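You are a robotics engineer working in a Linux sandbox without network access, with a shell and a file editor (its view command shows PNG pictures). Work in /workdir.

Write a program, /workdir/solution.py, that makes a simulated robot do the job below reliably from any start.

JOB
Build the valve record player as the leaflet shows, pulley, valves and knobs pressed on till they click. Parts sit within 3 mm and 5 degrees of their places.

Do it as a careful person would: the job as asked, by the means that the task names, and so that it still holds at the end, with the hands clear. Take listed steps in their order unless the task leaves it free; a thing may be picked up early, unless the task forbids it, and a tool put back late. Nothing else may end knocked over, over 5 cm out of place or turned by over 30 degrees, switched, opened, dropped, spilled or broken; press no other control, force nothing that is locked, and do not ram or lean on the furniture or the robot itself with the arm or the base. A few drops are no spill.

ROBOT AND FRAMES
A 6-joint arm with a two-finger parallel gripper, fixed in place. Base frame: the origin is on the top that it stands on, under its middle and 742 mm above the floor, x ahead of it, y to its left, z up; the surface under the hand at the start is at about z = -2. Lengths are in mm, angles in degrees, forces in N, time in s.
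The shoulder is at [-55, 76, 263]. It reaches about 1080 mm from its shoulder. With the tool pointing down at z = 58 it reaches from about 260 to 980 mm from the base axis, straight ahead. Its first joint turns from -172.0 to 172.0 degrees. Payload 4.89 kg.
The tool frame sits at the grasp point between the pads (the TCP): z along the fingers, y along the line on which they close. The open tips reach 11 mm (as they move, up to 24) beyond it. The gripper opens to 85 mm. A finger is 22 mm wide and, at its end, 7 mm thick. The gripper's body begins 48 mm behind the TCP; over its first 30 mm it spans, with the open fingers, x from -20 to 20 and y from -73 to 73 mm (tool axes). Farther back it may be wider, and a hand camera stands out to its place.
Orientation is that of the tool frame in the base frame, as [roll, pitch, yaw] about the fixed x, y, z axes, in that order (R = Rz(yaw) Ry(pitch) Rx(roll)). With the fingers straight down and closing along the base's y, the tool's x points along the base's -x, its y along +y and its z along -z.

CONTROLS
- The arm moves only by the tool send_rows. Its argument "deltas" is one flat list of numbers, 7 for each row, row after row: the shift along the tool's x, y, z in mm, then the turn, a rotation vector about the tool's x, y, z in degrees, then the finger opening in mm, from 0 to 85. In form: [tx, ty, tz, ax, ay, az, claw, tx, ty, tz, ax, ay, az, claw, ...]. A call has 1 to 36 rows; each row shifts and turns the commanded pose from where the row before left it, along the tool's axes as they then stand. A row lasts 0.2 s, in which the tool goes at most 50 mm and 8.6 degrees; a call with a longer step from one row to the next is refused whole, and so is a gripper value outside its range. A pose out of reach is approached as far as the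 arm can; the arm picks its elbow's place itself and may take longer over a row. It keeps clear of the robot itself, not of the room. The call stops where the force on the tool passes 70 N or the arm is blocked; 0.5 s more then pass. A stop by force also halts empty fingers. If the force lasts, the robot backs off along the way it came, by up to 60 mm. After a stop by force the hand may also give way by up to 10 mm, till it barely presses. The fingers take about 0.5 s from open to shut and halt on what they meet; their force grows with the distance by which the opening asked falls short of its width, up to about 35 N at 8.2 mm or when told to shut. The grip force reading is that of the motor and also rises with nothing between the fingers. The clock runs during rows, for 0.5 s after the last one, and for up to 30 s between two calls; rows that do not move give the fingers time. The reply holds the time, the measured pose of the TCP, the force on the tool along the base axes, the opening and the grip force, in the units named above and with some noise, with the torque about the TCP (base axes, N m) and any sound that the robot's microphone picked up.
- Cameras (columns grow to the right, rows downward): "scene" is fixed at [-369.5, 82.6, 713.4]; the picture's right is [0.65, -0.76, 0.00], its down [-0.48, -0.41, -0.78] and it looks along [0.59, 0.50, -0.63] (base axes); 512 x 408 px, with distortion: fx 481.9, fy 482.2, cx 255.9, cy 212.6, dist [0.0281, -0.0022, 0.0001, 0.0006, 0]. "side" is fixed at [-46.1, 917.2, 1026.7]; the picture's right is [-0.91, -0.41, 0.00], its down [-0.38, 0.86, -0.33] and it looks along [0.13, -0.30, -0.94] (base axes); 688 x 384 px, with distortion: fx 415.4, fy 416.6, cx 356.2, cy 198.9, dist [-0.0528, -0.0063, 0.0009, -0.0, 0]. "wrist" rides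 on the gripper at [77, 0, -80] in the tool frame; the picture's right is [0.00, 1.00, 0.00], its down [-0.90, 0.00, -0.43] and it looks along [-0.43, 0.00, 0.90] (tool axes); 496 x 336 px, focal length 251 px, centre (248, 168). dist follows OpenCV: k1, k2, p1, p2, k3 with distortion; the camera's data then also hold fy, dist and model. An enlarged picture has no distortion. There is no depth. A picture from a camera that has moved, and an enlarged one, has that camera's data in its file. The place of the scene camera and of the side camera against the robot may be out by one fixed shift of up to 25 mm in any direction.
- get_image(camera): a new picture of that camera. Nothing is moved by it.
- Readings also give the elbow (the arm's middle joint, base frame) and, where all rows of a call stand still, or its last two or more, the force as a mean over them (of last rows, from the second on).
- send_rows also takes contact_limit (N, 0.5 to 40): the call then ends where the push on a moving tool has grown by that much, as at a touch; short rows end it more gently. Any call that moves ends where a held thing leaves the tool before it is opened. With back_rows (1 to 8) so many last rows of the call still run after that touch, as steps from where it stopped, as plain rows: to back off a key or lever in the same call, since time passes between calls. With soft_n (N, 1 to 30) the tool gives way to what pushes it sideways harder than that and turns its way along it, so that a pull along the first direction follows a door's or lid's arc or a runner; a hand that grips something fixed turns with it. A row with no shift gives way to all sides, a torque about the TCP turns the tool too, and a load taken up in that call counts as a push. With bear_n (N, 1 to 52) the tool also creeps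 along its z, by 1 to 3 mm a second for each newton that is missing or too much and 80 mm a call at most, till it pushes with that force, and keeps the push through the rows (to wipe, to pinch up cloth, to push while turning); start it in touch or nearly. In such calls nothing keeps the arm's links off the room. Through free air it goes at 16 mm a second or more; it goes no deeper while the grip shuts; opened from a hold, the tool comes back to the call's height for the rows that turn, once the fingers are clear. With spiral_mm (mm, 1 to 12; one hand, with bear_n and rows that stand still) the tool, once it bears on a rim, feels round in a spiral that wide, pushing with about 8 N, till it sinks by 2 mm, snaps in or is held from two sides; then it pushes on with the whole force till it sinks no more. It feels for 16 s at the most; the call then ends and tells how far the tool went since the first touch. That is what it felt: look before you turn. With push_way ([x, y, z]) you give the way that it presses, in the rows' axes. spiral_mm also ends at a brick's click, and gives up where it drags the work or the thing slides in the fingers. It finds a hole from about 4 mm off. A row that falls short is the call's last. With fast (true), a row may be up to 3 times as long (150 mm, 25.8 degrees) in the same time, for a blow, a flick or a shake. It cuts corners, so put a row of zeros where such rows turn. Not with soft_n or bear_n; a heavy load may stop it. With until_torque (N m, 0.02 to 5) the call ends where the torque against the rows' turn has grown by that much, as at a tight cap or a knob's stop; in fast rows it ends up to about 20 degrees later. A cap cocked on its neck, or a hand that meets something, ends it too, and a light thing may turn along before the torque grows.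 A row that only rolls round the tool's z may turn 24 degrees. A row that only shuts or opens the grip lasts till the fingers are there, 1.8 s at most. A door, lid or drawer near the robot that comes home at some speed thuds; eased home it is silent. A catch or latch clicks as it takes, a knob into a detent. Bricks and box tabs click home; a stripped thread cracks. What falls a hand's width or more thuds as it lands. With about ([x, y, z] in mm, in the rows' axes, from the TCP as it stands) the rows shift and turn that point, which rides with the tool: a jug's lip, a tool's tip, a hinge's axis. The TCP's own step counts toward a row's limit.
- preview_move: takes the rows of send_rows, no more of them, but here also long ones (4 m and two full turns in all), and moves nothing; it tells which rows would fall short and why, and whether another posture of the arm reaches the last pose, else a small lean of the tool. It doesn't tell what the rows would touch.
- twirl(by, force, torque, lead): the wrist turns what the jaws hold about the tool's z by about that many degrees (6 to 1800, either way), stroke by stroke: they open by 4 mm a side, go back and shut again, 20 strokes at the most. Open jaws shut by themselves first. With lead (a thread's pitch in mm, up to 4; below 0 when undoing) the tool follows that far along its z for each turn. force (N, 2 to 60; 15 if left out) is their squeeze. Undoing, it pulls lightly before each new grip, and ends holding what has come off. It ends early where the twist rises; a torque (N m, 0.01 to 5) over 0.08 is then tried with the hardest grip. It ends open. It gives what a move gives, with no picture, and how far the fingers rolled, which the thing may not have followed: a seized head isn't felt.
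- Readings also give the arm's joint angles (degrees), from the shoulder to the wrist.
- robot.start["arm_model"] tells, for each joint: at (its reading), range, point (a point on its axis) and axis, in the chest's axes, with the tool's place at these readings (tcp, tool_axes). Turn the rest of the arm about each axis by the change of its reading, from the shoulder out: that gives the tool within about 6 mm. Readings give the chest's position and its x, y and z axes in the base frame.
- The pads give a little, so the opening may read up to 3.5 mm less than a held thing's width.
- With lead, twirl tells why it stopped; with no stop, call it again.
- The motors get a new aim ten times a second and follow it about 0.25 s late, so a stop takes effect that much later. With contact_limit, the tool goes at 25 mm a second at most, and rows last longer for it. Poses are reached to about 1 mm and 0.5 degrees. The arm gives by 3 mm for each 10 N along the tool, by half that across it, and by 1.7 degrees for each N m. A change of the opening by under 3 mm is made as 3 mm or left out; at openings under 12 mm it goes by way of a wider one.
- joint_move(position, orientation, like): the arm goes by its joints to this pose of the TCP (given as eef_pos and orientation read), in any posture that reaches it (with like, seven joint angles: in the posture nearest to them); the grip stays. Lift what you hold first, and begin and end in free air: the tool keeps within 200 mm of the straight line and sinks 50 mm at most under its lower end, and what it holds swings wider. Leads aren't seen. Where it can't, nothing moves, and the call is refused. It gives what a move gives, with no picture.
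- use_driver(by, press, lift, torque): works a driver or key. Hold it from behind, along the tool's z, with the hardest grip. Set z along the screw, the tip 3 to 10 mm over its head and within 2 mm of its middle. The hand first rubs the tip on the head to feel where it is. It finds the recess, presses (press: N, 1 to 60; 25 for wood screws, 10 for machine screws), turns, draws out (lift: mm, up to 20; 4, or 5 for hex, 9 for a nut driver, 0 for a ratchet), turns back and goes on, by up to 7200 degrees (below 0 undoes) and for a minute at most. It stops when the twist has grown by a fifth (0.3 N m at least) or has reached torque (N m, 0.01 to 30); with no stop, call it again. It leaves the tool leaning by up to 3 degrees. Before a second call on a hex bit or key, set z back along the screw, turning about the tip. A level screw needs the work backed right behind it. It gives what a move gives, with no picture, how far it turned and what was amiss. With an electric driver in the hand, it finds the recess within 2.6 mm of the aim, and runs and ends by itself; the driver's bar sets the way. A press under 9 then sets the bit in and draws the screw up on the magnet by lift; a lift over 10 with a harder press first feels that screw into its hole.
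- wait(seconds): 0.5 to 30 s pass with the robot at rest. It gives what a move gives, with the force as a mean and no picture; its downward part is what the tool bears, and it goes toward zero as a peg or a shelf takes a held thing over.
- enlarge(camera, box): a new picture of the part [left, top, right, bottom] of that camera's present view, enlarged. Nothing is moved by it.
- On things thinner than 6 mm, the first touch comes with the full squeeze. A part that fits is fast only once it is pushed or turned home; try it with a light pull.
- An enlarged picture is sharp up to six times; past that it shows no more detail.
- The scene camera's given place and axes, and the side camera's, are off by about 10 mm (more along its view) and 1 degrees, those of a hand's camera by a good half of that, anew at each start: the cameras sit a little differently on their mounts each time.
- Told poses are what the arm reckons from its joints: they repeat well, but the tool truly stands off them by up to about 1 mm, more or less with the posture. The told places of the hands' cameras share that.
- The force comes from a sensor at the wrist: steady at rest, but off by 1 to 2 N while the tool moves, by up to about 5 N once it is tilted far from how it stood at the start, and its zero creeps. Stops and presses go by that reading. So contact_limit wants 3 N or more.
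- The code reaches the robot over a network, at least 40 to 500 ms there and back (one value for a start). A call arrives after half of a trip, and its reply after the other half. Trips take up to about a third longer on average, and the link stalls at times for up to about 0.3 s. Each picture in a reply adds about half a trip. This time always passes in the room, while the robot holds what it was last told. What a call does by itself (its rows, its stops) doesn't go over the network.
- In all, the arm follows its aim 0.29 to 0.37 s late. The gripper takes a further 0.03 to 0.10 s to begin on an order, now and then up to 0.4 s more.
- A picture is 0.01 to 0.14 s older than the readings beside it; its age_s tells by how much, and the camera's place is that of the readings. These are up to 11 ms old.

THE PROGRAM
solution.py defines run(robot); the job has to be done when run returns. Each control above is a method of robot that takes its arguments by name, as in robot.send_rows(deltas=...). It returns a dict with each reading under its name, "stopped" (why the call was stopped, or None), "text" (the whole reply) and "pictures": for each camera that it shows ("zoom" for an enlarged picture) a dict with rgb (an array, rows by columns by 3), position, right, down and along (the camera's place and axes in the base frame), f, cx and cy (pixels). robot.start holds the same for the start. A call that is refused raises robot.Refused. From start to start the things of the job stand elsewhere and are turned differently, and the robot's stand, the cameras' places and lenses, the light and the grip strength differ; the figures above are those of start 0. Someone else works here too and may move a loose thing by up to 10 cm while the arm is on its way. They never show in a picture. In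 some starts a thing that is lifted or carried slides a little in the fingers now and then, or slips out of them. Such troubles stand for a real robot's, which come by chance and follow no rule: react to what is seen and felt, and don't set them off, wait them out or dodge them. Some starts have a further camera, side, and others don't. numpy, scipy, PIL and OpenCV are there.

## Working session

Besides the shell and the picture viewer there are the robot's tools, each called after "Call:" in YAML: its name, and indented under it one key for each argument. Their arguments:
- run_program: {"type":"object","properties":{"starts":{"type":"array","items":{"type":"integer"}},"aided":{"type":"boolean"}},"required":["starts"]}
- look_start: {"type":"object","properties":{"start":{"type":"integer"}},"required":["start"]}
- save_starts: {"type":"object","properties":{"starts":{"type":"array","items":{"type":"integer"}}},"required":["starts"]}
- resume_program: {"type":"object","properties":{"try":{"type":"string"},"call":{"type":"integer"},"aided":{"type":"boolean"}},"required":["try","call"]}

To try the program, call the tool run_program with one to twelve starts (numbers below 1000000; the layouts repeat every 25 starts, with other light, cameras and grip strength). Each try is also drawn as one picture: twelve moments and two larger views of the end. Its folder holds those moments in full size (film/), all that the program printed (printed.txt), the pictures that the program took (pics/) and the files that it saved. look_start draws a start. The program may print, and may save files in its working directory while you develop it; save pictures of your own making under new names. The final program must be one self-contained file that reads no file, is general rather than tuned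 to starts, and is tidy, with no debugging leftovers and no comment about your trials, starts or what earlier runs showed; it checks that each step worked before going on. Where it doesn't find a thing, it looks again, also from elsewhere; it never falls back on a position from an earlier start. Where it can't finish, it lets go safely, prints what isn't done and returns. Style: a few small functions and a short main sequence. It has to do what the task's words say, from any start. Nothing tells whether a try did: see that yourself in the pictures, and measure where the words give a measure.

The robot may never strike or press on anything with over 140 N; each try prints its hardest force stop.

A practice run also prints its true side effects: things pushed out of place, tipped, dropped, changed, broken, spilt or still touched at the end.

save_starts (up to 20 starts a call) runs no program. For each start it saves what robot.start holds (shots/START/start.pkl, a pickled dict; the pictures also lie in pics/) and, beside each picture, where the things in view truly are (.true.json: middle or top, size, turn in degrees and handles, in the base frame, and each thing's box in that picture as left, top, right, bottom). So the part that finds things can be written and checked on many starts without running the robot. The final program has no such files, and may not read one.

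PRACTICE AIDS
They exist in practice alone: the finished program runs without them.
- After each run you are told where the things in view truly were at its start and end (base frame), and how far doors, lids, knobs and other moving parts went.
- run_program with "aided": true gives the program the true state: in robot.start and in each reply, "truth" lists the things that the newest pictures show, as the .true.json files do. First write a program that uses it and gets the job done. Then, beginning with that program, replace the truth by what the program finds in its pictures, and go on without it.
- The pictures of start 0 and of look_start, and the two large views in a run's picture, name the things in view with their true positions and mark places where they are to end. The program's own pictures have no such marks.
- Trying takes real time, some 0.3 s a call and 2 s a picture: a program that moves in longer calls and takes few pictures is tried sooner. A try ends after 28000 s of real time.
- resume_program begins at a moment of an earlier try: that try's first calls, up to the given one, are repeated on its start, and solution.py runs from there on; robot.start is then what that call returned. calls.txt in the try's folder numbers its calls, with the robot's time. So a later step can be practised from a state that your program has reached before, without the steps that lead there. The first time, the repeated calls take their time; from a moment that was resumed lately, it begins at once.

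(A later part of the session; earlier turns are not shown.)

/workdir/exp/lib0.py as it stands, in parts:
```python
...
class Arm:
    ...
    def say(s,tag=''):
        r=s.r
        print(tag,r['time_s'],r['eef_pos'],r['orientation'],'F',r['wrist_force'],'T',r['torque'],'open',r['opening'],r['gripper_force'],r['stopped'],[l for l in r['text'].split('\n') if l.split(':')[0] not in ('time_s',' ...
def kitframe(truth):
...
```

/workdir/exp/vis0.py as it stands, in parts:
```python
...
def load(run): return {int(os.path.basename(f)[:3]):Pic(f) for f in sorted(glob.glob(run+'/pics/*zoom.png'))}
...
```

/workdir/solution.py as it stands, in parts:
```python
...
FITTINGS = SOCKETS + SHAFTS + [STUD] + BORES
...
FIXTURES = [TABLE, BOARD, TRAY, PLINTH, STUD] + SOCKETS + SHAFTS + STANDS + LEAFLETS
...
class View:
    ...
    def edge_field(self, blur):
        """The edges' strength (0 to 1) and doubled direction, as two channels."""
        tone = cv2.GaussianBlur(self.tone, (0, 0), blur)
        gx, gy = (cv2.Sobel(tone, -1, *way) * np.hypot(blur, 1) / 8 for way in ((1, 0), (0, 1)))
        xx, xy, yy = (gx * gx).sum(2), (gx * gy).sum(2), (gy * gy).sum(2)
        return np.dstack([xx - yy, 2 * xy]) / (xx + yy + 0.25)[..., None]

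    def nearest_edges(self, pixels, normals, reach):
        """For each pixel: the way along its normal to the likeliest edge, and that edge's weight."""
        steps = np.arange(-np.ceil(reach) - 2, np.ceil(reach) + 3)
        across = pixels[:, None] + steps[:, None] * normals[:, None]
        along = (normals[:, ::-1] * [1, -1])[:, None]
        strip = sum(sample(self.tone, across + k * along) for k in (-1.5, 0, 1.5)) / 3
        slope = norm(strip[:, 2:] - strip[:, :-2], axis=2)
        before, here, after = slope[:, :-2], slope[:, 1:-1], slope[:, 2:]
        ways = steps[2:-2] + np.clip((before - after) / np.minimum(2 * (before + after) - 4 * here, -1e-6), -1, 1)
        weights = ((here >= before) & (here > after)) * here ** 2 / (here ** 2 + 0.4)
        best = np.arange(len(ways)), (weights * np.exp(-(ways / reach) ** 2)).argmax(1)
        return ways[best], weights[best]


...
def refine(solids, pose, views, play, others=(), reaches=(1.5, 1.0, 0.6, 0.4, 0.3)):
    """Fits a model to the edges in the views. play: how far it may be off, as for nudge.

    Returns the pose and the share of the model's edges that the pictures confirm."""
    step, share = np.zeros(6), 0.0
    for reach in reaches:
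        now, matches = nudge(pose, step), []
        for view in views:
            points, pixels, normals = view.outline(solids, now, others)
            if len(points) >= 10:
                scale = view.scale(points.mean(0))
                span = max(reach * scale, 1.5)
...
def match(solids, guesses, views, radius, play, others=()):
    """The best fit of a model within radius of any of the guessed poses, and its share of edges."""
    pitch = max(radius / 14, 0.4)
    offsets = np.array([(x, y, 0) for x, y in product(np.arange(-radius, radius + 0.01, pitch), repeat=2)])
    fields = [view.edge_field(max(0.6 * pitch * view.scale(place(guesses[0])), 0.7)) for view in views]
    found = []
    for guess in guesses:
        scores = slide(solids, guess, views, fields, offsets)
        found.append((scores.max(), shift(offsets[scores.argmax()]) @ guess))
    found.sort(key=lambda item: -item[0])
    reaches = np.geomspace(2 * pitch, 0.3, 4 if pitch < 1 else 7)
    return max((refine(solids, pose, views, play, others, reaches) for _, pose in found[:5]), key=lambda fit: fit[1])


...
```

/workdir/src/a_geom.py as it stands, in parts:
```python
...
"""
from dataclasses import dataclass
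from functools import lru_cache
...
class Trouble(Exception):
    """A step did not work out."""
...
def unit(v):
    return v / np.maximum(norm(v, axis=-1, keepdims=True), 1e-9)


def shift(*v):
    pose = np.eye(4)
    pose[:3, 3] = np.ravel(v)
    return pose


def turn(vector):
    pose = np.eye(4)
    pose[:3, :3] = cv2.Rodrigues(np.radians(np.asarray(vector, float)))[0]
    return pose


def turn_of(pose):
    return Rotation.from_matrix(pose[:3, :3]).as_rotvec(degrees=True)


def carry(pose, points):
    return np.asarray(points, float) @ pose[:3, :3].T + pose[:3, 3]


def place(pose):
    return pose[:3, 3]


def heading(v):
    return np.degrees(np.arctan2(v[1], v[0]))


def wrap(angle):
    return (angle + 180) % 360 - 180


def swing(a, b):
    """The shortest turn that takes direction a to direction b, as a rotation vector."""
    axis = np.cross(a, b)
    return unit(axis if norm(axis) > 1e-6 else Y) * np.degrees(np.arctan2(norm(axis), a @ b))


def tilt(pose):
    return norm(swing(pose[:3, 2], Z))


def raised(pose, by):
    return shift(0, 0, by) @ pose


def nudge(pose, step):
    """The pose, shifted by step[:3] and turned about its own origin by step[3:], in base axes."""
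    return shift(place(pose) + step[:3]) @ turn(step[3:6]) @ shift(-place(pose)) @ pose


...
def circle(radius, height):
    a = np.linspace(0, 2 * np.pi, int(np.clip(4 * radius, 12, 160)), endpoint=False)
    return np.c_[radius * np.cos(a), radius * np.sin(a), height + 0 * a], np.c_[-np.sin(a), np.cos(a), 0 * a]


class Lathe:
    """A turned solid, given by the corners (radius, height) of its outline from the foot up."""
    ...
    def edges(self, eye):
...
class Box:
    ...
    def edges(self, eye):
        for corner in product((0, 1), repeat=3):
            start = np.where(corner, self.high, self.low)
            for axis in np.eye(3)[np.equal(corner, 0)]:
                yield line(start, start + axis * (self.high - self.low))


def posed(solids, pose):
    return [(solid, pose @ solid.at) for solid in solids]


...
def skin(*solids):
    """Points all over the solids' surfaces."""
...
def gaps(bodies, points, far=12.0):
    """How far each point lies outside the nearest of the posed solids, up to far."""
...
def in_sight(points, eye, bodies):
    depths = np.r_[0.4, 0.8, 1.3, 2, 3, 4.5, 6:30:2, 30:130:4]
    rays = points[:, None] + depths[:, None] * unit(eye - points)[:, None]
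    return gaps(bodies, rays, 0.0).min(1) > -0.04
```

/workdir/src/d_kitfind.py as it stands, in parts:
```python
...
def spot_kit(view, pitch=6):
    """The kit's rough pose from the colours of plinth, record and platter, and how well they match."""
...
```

View /workdir/v/a.png

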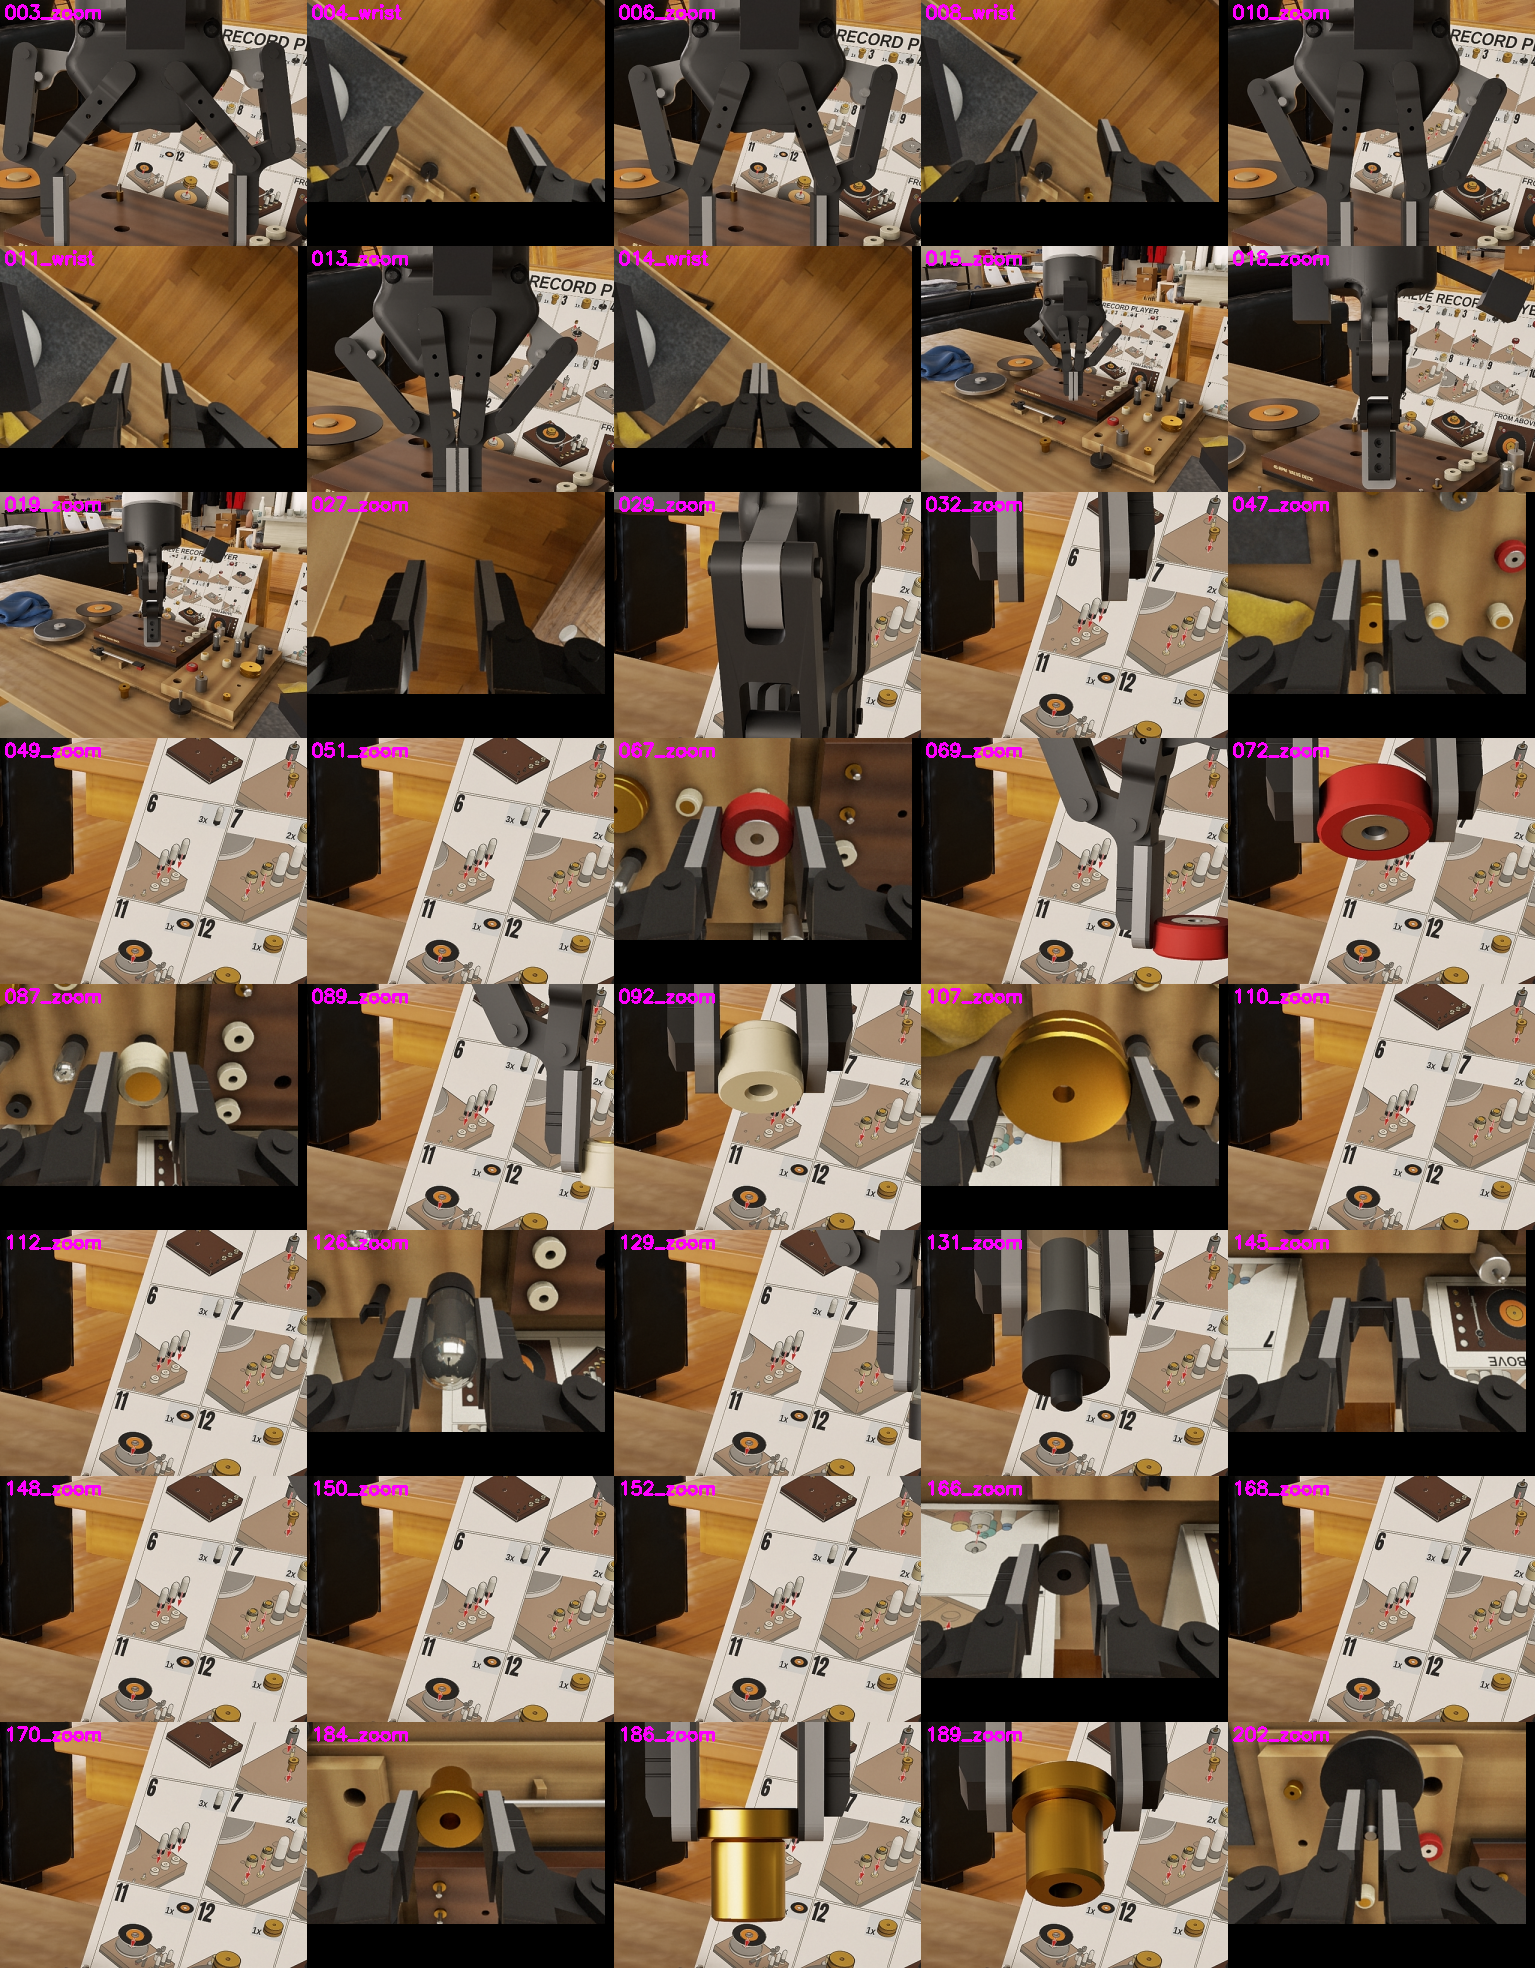

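```bash
cd /workdir && cat > src/c_vision.py <<'EOF'


# ---------------------------------------------------------------- pictures

class View:
    """A picture with its camera; mount corrects the camera's told pose, screens stand in its way."""

    def __init__(self, picture, mount=np.eye(4), screens=()):
        axes = np.array([picture[k] for k in ("right", "down", "along")]).T
        self.told = shift(picture["position"]) @ turn(turn_of(axes))
        self.pose = self.told @ mount
        self.f = picture["f"]
        self.centre = np.array([picture["cx"], picture["cy"]]) - 0.5
        self.rgb = np.asarray(picture["rgb"], np.float32)
        self.tone = cv2.GaussianBlur(np.sqrt(self.rgb + 12), (0, 0), 0.8)
        self.screens = list(screens)

    def within(self, frame):
        """The same view, described in another frame."""
        view = copy(self)
        view.pose = inv(frame) @ self.pose
        view.screens = [(solid, inv(frame) @ pose) for solid, pose in self.screens]
        return view

    def pixels(self, points):
        q = carry(inv(self.pose), points)
        return q[..., :2] / np.maximum(q[..., 2:], 1) * self.f + self.centre

    def on_level(self, pixel, z):
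        ray = self.pose[:3, :3] @ np.r_[(pixel - self.centre) / self.f, 1]
        return place(self.pose) + ray * (z - self.pose[2, 3]) / min(ray[2], -0.05)

    def scale(self, point):
        return self.f / max(carry(inv(self.pose), point)[2], 50)

    def shows(self, pixels, margin=3):
        return ((pixels > margin) & (pixels < np.array(self.rgb.shape[1::-1]) - 1 - margin)).all(-1)

    def outline(self, bodies, others=()):
        """The edge points of posed solids that this view should show, with their pixels and normals."""
        eye = place(self.pose)
        pieces = [(carry(at, p), t @ at[:3, :3].T) for s, at in bodies for p, t in s.edges(carry(inv(at), eye))]
        points, tangents = map(np.concatenate, zip(*pieces))
        pixels = self.pixels(points)
        seen = self.shows(pixels)
        if seen.any():
            seen[seen] = in_sight(points[seen], eye, bodies + self.screens + list(others))
        along = unit(self.pixels(points + 0.1 * tangents) - pixels)
        return points[seen], pixels[seen], (along[:, ::-1] * [1, -1])[seen]

    def edge_field(self, blur):
        """The edges' strength (0 to 1) and doubled direction, as two channels."""
        tone = cv2.GaussianBlur(self.tone, (0, 0), blur)
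        gx, gy = (cv2.Sobel(tone, -1, *way) * float(np.hypot(blur, 1)) / 8 for way in ((1, 0), (0, 1)))
        xx, xy, yy = (gx * gx).sum(2), (gx * gy).sum(2), (gy * gy).sum(2)
        return np.dstack([xx - yy, 2 * xy]) / (xx + yy + 0.25)[..., None]

    def nearest_edges(self, pixels, normals, reach):
        """For each pixel: the way along its normal to the likeliest edge, and that edge's weight."""
        steps = np.arange(-np.ceil(reach) - 2, np.ceil(reach) + 3)
        across = pixels[:, None] + steps[:, None] * normals[:, None]
        along = (normals[:, ::-1] * [1, -1])[:, None]
        strip = sum(sample(self.tone, across + k * along) for k in (-1.5, 0, 1.5)) / 3
        slope = norm(strip[:, 2:] - strip[:, :-2], axis=2)
        before, here, after = slope[:, :-2], slope[:, 1:-1], slope[:, 2:]
        ways = steps[2:-2] + np.clip((before - after) / np.minimum(2 * (before + after) - 4 * here, -1e-6), -1, 1)
        weights = ((here >= before) & (here > after)) * here ** 2 / (here ** 2 + 0.4)
        best = np.arange(len(ways)), (weights * np.exp(-(ways / reach) ** 2)).argmax(1)
        return ways[best], weights[best]


def sample(image, pixels):
    return cv2.remap(image, pixels.astype(np.float32), None, cv2.INTER_LINEAR, borderMode=cv2.BORDER_REPLICATE)


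def refine(solids, pose, views, play, others=(), reaches=(1.5, 1.0, 0.6, 0.4, 0.3)):
    """Fits a model to the edges in the views. play: how far it may be off, as for nudge.

    Returns the pose and the share of the model's edges that the pictures confirm."""
    step, share = np.zeros(6), 0.0
    for reach in reaches:
        now, matches = nudge(pose, step), []
        for view in views:
            points, pixels, normals = view.outline(posed(solids, now), others)
            if len(points) >= 10:
                span = max(reach * view.scale(points.mean(0)), 1.5)
                ways, weights = view.nearest_edges(pixels, normals, span)
                matches.append((view, carry(inv(now), points), pixels + ways[:, None] * normals, normals / span, weights))
        if not matches:
            return pose, 0.0

        def misses(step):
            return np.concatenate([((view.pixels(carry(nudge(pose, step), points)) - found) * normals).sum(1)
                                   for view, points, found, normals, _ in matches])

        weights = np.concatenate([match[-1] for match in matches])
        for _ in range(4):
            miss = misses(step)
            slopes = np.array([misses(step + 0.01 * e) - miss for e in np.eye(6)]) / 0.01
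            trust = slopes * weights / (1 + (2 * miss) ** 2) ** 2
            prior = 1 / np.square(play)
            step = step - np.linalg.solve(trust @ slopes.T + np.diag(prior), trust @ miss + prior * step)
        share = np.mean(weights * (np.abs(misses(step)) < 0.8))
    return nudge(pose, step), share


def agreement(bodies, view, field, offsets):
    """How well the solids' edges agree with a view's edge field at each of the offsets."""
    points, pixels, normals = view.outline(bodies)
    if len(points) < 10:
        return np.zeros(len(offsets))
    some = slice(None, None, len(points) // 120 + 1)
    middle, (nx, ny) = points.mean(0), normals[some].T
    moves = view.pixels(middle + offsets) - view.pixels(middle)
    found = sample(field, pixels[some] + moves[:, None])
    return (found[..., 0] * (nx * nx - ny * ny) + found[..., 1] * 2 * nx * ny).mean(1)


def match(solids, guesses, views, radius, play, others=(), heights=(0,)):
    """The best fit of a model within radius of any of the guessed poses, and its share of edges."""
    pitch = max(radius / 14, 0.4)
    span = np.arange(-radius, radius + 0.01, pitch)
    offsets = np.array(list(product(span, span, heights)))
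    fields = [view.edge_field(max(0.6 * pitch * view.scale(place(guesses[0])), 0.7)) for view in views]
    found = []
    for guess in guesses:
        scores = sum(agreement(posed(solids, guess), *pair, offsets) for pair in zip(views, fields))
        found.append((scores.max(), shift(offsets[scores.argmax()]) @ guess))
    found.sort(key=lambda item: -item[0])
    reaches = np.geomspace(2.5 * pitch, 0.3, 5 if pitch < 1 else 8)
    return max((refine(solids, pose, views, play, others, reaches) for _, pose in found[:10]), key=lambda fit: fit[1])
EOF
cat > src/e_hand.py <<'EOF'


# ---------------------------------------------------------------- the arm

def pointing_down(side, lean=0.0):
    """The hand pointing down with its camera towards the heading side, leant over to that side."""
    return turn(side * Z) @ turn(lean * Y) @ turn(180 * X)


def lean_and_side(pose):
    lean = swing(-Z, pose[:3, 2])
    return lean, heading((turn(-lean) @ pose)[:3, 0])


def tip_reach(opening):
    return np.sqrt(57.15 ** 2 - (opening / 2 - 6) ** 2) - 33.15


@lru_cache(None)
def hand_solids(opening):
    half, tip = opening / 2, tip_reach(opening)
    link = np.array([0, 34 - opening / 2.9, -12 - opening / 4 - tip])
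    solids = [Box((-20, 20), (-40, 40), (-100, -48)), Lathe((40, -200), (40, -96)),
              Box((62, 98), (-16, 16), (-120, -88)), Box((-57, -30), (-18, 18), (-125, -83))]
    for side in np.eye(4), turn(180 * Z):
        solids += [Box((-11, 11), (half, half + 7), (tip - 38, tip), side),
                   Box((-8, 8), (half, half + 11), (tip - 13, tip - 5), side),
                   Box((-8, 8), (half, half + 14), (tip - 44, tip - 12), side),
                   Box((-20, 20), (half, half + 15), (-50, tip - 39), side),
                   Box((-14, 14), (half, half + 31), (tip - 58, tip - 43), side),
                   Box((-14, 14), (-7, 7), (0, norm(link) + 7),
                       side @ shift(0, half + 24, tip - 51) @ turn(swing(Z, link)))]
    return solids


def hand_is_clear(pose, opening, bodies, spare=1.2):
    """Whether the fingertips keep this far from the bodies, and the rest of the hand a little farther."""
    points = skin(*hand_solids(round(opening)))
    margins = spare + np.minimum(0.07 * (tip_reach(opening) - points[:, 2]), 4)
    return (gaps(bodies, carry(pose, points), spare + 5) > margins).all()


def between(start, goal, pitch=45.0, spin=0):
    """Poses from start to goal, a row apart; spin adds whole turns about the tool's axis."""
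    leans, sides = zip(lean_and_side(start), lean_and_side(goal))
    twist = wrap(sides[1] - sides[0]) + 360 * spin
    count = int(max(norm(place(goal) - place(start)) / pitch, (abs(twist) + norm(leans[1] - leans[0])) / 8.4)) + 1
    return [shift(place(start) * (1 - t) + place(goal) * t) @ turn(leans[0] * (1 - t) + leans[1] * t)
            @ pointing_down(sides[0] + t * twist) for t in np.arange(1, count + 1) / count]


def rows_through(poses, claw):
    steps = [inv(a) @ b for a, b in zip(poses, poses[1:])]
    return [float(x) for step in steps for x in (*place(step), *turn_of(step), claw)]


class Arm:
    def __init__(self, robot):
        self.robot, self.claw, self.mount, self.clicks = robot, 85.0, np.eye(4), 0
        self.read(robot.start)
        self.model = {key: np.array(value, float) for key, value in robot.start["arm_model"].items()}
        self.chest = shift(robot.start["chest position"])
        self.lens = View(robot.start["pictures"]["wrist"])
        self.eye = inv(self.pose) @ self.lens.told

    def read(self, reply):
        """Takes in a reply; tells whether its call ran to the end."""
        rotation = Rotation.from_euler("xyz", reply["orientation"], degrees=True)
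        self.pose = shift(reply["eef_pos"]) @ turn(rotation.as_rotvec(degrees=True))
        self.joints, self.opening = np.array(reply["joint angles"]), reply["opening"]
        self.force = np.array(reply.get("mean force", reply["wrist_force"]))
        self.clicks += "click" in reply["text"]
        log_reply(self, reply)  # DBG
        return not reply["stopped"] and "out of reach" not in reply["text"]

    def links(self, joints):
        """The tool's pose and the joints' places and axes at these joint angles."""
        model, pose, points, axes = self.model, self.chest, [], []
        for point, axis, angle in zip(model["point"], model["axis"], joints - model["at"]):
            points.append(carry(pose, point))
            axes.append(pose[:3, :3] @ axis)
            pose = pose @ shift(point) @ turn(axis * angle) @ shift(-point)
        tool = shift(model["tcp"])
        tool[:3, :3] = model["tool_axes"].T
        return pose @ tool, np.array(points), np.array(axes)

    def solve(self, goal, joints):
        """The joint angles near the given ones that reach the goal, or None."""
        for _ in range(25):
            pose, points, axes = self.links(joints)
            miss = np.r_[place(goal) - place(pose), 5 * turn_of(goal @ inv(pose))]
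            if norm(miss) < 1:
                low, high = (self.model["range"] + np.outer(norm(axes, axis=1), [3, -3])).T
                return joints if (low <= joints + 0.01).all() and (joints - 0.01 <= high).all() else None
            slopes = np.c_[np.radians(np.cross(axes, place(pose) - points)), 5 * axes]
            step = np.linalg.solve(slopes @ slopes.T + 0.02 * np.eye(len(joints)), slopes @ miss)
            joints = joints + step * min(1, 25 / np.abs(step).max())
        return None

    def limb_points(self, joints):
        """Points along the middle of the forearm and the wrist."""
        pose, points, axes = self.links(joints)
        wrist = carry(pose, -242 * Z)
        ends = [(points[3], points[4]), (points[4] + 20 * axes[4], points[5]), (points[5] + 20 * axes[5], wrist),
                (carry(pose, -265 * Z), carry(pose, -200 * Z))]
        return np.concatenate([np.linspace(a, b, 6) for a, b in ends])

    def can_follow(self, poses, bodies):
        """Whether the arm reaches these poses in turn without meeting the bodies or itself."""
        joints, limbs = self.joints, []
        for pose in poses:
            before, joints = joints, self.solve(pose, joints)
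            if joints is None or np.abs(joints - before).max() > 30:
                return False
            limbs.append(self.limb_points(joints))
        if gaps(bodies, np.array(limbs), 60.0).min() < 52:
            return False
        some = poses[::-(len(poses) // 36 + 1)][::-1]
        try:
            return not self.robot.preview_move(deltas=rows_through([self.pose] + some, self.claw)).get("would fall short")
        except self.robot.Refused:
            return False

    def follow(self, poses, **options):
        """Sends the poses as rows; tells whether all of them ran."""
        poses = [self.pose] + poses
        return all(self.read(self.robot.send_rows(deltas=rows_through(poses[first:first + 37], self.claw), **options))
                   for first in range(0, len(poses) - 1, 36))

    def move(self, goal, pitch=20.0, **options):
        return self.follow(between(self.pose, goal, pitch) + [goal], **options)

    def aim(self, goal, point):
        """Corrects the hand till a point that rides with it is where the goal has it."""
        for _ in range(5):
            miss = carry(goal, point) - carry(self.pose, point)
            askew = norm(turn_of(inv(self.pose) @ goal)) > 0.6
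            if norm(miss * [1, 1, 0.5]) < 0.3 and not askew:
                break
            self.move(goal if askew else shift(miss) @ self.pose)

    def grip(self, opening):
        self.claw = float(np.clip(opening, 0, 85))
        self.follow([self.pose] * 2)

    def picture(self, point=None, size=None):
        """A view from the hand's camera, enlarged to what lies within size of the point."""
        height, width = self.lens.rgb.shape[:2]
        middle = half = np.array([width, height]) / 2
        if point is not None:
            self.lens.pose = self.pose @ self.eye @ self.mount
            half = middle * np.clip(size * self.lens.scale(point) / middle[1], 1 / 6, 1)
            middle = np.clip(self.lens.pixels(point), half, 2 * middle - half)
        reply = self.robot.enlarge(camera="wrist", box=np.r_[middle - half, middle + half].tolist())
        return View(reply["pictures"]["zoom"], self.mount, posed(hand_solids(round(self.opening))[4:], self.pose))

    def facing(self, point, side, slant, distance, aside=0):
        """The pose from which the camera sees the point from the heading side, slant off the vertical."""
        sight = (turn(12 * X) @ turn(aside * Y))[:3, 2] * distance
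        return shift(point) @ pointing_down(side, slant - 13.4) @ shift(-carry(self.eye, sight))
EOF
cat > src/f_bench.py <<'EOF'


# ---------------------------------------------------------------- the bench

class Bench:
    """What is known of the work place, and moves that keep clear of it."""

    FLOOR = 100  # no loose part stands higher than this

    def __init__(self, robot):
        self.arm = Arm(robot)
        self.kit = None
        self.poses = {}         # where each part was last seen
        self.load = None        # the held part and its pose in the tool frame
        self.clicked = set()

    @property
    def front(self):
        return heading(-self.kit[:3, 1])

    def bodies(self, without=None):
        parts = [body for part, pose in self.poses.items() if part is not without for body in posed(part.solids, pose)]
        return posed(FIXTURES, self.kit) + parts

    def seat(self, part):
        """Where a part belongs; it follows the part that carries it."""
        carrier = part.carrier
        seat = self.kit @ part.seat
        if carrier is None or not self.is_seated(carrier):
            return seat
        return shift((place(self.poses[carrier] @ inv(carrier.seat) @ part.seat) - place(seat)) * [1, 1, 0]) @ seat

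    def is_seated(self, part):
        if part not in self.poses:
            return False
        off = inv(self.kit @ part.seat) @ self.poses[part]
        yaw = wrap(heading(off[:3, 0]) * 360 / part.period) * part.period / 360
        return norm(place(off)) < 2 and tilt(off) < 3 and (part.period < 180 or abs(yaw) < 3)

    def route(self, goal):
        """Poses that take the hand up, across and down to the goal, clear of everything, or None."""
        arm, bodies = self.arm, self.bodies()
        points = skin(*hand_solids(round(arm.opening)))
        if self.load:
            points = np.r_[points, carry(self.load[1], skin(*self.load[0].solids))]
        twist = wrap(lean_and_side(goal)[1] - lean_and_side(arm.pose)[1])
        for spin in 0, -np.sign(twist):
            for floor in self.kit[2, 3] + self.FLOOR + np.array([0, 25, 60, 120, 200]):
                up, over = (raised(end, max(floor - carry(end, points)[:, 2].min(), 0)) for end in (arm.pose, goal))
                if all(gaps(bodies, carry(pose, points)).min() > 8 for pose in between(up, over, 20, spin)):
                    path = between(arm.pose, up, 20) + [up] + between(up, over, 30 if self.load else 45, spin)
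                    path += [over] + between(over, goal, 20) + [goal]
                    if arm.can_follow(path, bodies):
                        return path
                    break
        return None

    def travel(self, goal):
        path = self.route(goal)
        if path is None or not self.arm.follow(path):
            raise Trouble("the hand did not get there")

    def look(self, point, size, side=0, slant=5, distance=220, aside=0):
        """A view of the point, from the given side (counted from the front) or the nearest one possible."""
        for farther, lower, other in product((0, 70), (0, 15, 30), (0, 45, 90, -45, 135, 180)):
            pose = self.arm.facing(point, self.front + side + other, slant + lower, distance + farther, aside)
            if hand_is_clear(pose, self.arm.opening, self.bodies(), 12) and (path := self.route(pose)):
                if self.arm.follow(path):
                    return self.arm.picture(point, size)
        raise Trouble("there is no place to look from")


# Point in the kit frame, size, side, slant, distance and angle off the camera's axis.
SURVEY = [((150, 40, 50), 90, 0, 5, 300, 0), ((150, 40, 50), 60, 0, 42, 230, 0), ((150, 40, 50), 60, 0, 13, 240, 32),
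          ((150, 40, 50), 60, 0, 13, 240, -32), ((150, 40, 50), 65, -50, 10, 210, 0), ((150, 40, 50), 65, 70, -10, 210, 0),
          ((150, 40, 50), 65, 90, 42, 230, 0), ((150, 40, 50), 65, 160, 10, 230, 0), ((-55, 55, 50), 75, 40, 20, 210, 0)]


def glimpse_kit(bench):
    """Finds the kit roughly, first with the fixed cameras, then from above."""
    arm = bench.arm
    fixed = [spot_kit(View(picture)) for name, picture in arm.robot.start["pictures"].items() if name != "wrist"]
    for (bench.kit, _), side in product(sorted(fixed, key=lambda found: -found[1]), (0, 60)):
        kit, score = spot_kit(bench.look(carry(bench.kit, (-20, -50, 45)), 999, side, 0, 400))
        say("kit", score)  # DBG
        if score > 0.45:
            return kit
    raise Trouble("the kit is not to be seen")


def adjust(bench, sightings):
    """Sets the kit's pose and the camera's mount so that all views agree on the plinth's fittings."""
    marks = []
    for view, pose in sightings:
        points, pixels, _ = view.outline(posed(FITTINGS, pose))
        marks.append((view, carry(inv(pose), points[::8]), pixels[::8]))

    def misses(x):
        for view, _ in sightings:
            view.pose = view.told @ nudge(np.eye(4), x[:6])
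        kit = nudge(bench.kit, np.r_[x[6:9], 0, 0, x[9]])
        return np.r_[np.concatenate([view.pixels(carry(kit, points)) - seen for view, points, seen in marks]).ravel(),
                     x[:3] / 3, x[3:6] * 2]

    x = least_squares(misses, np.zeros(10), loss="soft_l1").x
    say("adjust", x, np.abs(misses(x)).mean())  # DBG
    misses(x)
    bench.arm.mount, bench.kit = nudge(np.eye(4), x[:6]), nudge(bench.kit, np.r_[x[6:9], 0, 0, x[9]])


def find_kit(bench):
    """Measures the kit's pose, and with it how the camera sits on the hand."""
    bench.kit, sightings = glimpse_kit(bench), []
    for point, *stance in SURVEY:
        view = bench.look(carry(bench.kit, point), *stance)
        yaws, radius = ([0], 12) if sightings else (range(-9, 10, 3), 30)
        guesses = [bench.kit @ shift(point) @ turn(yaw * Z) @ inv(shift(point)) for yaw in yaws]
        pose, share = match(FITTINGS, guesses, [view], radius, (9, 9, 5, 0.5, 0.5, 2))
        show("survey", view, FITTINGS, pose, share)  # DBG
        if share > 0.4:
            sightings.append((view, pose))
            adjust(bench, sightings)
    if len(sightings) < 6:
        raise Trouble("the plinth is not to be made out")
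    for _ in range(2):
        adjust(bench, [(view, refine(FITTINGS, bench.kit, [view], (0.5, 0.5, 0.1, 0.02, 0.02, 0.3))[0])
                       for view, _ in sightings])
    keep("calibration", bench.kit, bench.arm.mount)  # DBG
EOF
cat > src/a_zdebug.py <<'EOF'


import pickle as _pickle, time as _time  # DBG
np.set_printoptions(suppress=True, precision=2, linewidth=200)  # DBG
_STATE = dict(t=0.0, n=0, t0=_time.time())  # DBG
def say(*a):  # DBG
    with open("log.txt", "a") as f: print("%6.1f" % _STATE["t"], *[round(float(x), 2) if isinstance(x, (float, np.floating)) else x for x in a], file=f)  # DBG
def keep(*a):  # DBG
    with open("keep.pkl", "ab") as f: _pickle.dump((_STATE["t"],) + a, f)  # DBG
def log_reply(arm, reply):  # DBG
    _STATE["t"] = reply["time_s"]; _STATE["arm"] = arm  # DBG
    known = ("time_s", "eef_pos", "orientation", "wrist_force", "torque", "opening", "gripper_force", "joint angles", "elbow", "chest", "mean force")  # DBG
    extra = [l for l in reply["text"].split("\n") if not l.startswith(known)]  # DBG
    say("    .", place(arm.pose), arm.force, arm.opening, reply["gripper_force"], reply["stopped"] or "", *extra)  # DBG
def show(label, view, solids, pose, share):  # DBG
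    _STATE["n"] += 1; arm = _STATE["arm"]  # DBG
    im = np.clip(view.rgb, 0, 255).astype(np.uint8).copy()  # DBG
    if pose is not None:  # DBG
        for p in view.outline(posed(solids, pose))[1]: cv2.circle(im, tuple(np.round(p * 16).astype(int).tolist()), 10, (0, 255, 0), -1, cv2.LINE_AA, 4)  # DBG
    cv2.putText(im, "%d %s %.2f" % (_STATE["n"], label, share), (4, 326), 0, 0.8, (255, 255, 0), 2)  # DBG
    cv2.imwrite("o%03d.jpg" % _STATE["n"], im[..., ::-1])  # DBG
    keep("view", _STATE["n"], label, view.rgb.astype(np.uint8), view.told, view.pose, view.f, view.centre, arm.pose, arm.opening, pose, share)  # DBG
    say("  view", _STATE["n"], label, share, "real", round(_time.time() - _STATE["t0"]))  # DBG
EOF
sed -i 's/^from dataclasses import dataclass/from copy import copy\nfrom dataclasses import dataclass/' src/a_geom.py
cat runs/007_start21/printed.txt | tail -22 | cut -c1-400
```

```text
True [ 85.49  52.25   0.    91.75 196.31  96.55   5.04] [ 85.5  52.2   0.   91.6 196.   96.6   5.4]
True [101.52  38.74   0.   105.81 160.54 134.38  67.73] [101.5  38.9   0.  106.  161.3 134.5  67.4]
True [ 75.8   45.94   0.    92.93 178.46 116.93  28.71] [ 75.7  46.1   0.   92.6 178.3 116.9  28.5]
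True [ 87.88  31.79   0.   104.33 125.06 135.57 105.3 ] [ 87.9  31.7   0.  104.5 125.2 135.5 105.3]
True [ 35.36  12.28   0.   149.42 197.71  82.95  -9.58] [ 35.5  12.3   0.  149.4 197.8  83.1  -9.5]
True [ 34.01  22.52   0.   104.04 114.55  84.01  26.14] [ 34.   22.7   0.  103.8 114.2  84.   25.9]
True [ 69.48  26.08   0.    99.36 125.44  90.    62.24] [ 69.5  26.1   0.   99.4 125.7  90.1  62.3]
[0.2, 0, 0, 0, 0, 0] [-0.28 -0.14  0.  ] [-0.1  0.1  0. ]
[0.2, 0, 0, 0, 0, 0] [-0.  0.  0.] [-0. -0.  0.]
[-0.2, 0, 0, 0, 0, 0] [-0.  0.  0.] [-0. -0.  0.]
[0, 0.3, 0, 0, 0, 0] [-0.01  0.1   0.  ] [-0. -0.  0.]
[0, -0.3, 0, 0, 0, 0] [ 0.01 -0.1  -0.  ] [-0. -0.  0.]
[0, 0, 0, 0.3, 0, 0] [-0.01  0.1   0.  ] [-0. -0.  0.]
[0, 0, 0, -0.3, 0, 0] [ 0.01 -0.1  -0.  ] [-0. -0.  0.]
[0, 0, 0, 0, 0.3, 0] [-0.01  0.1   0.  ] [-0. -0.  0.]
[0, 0, 0, 0, -0.3, 0] [ 0.01 -0.1  -0.  ] [-0. -0.  0.]
[0, 0, 20, 0, 0, 0] [-0.22  0.3  19.5 ] [-0. -0.  0.]
[0, 0, -20, 0, 0, 0] [  0.3   -0.19 -19.9 ] [-0. -0.  0.]
[0, 0, 0, 0, 0, 0] [ 0.  -0.   0.2] [-0. -0.  0.]
every row is in reach ['stopped', 'text', 'every row is in reach', 'truth', 'pictures']
would fall short: row 2 (row 2: joint 3 at its end (1 is at the shoulder); short by 319.0 mm and 0.0 degrees; no clear posture reaches the last pose from here) ['stopped', 'text', 'would fall short', 'truth', 'pictures']
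would fall short: row 1 (row 1: the arm would meet the robot's body; short by 112.0 mm and 1.0 degrees; no clear posture reaches the last pose from here) ['stopped', 'text', 'would fall short', 'truth', 'pictures']
```

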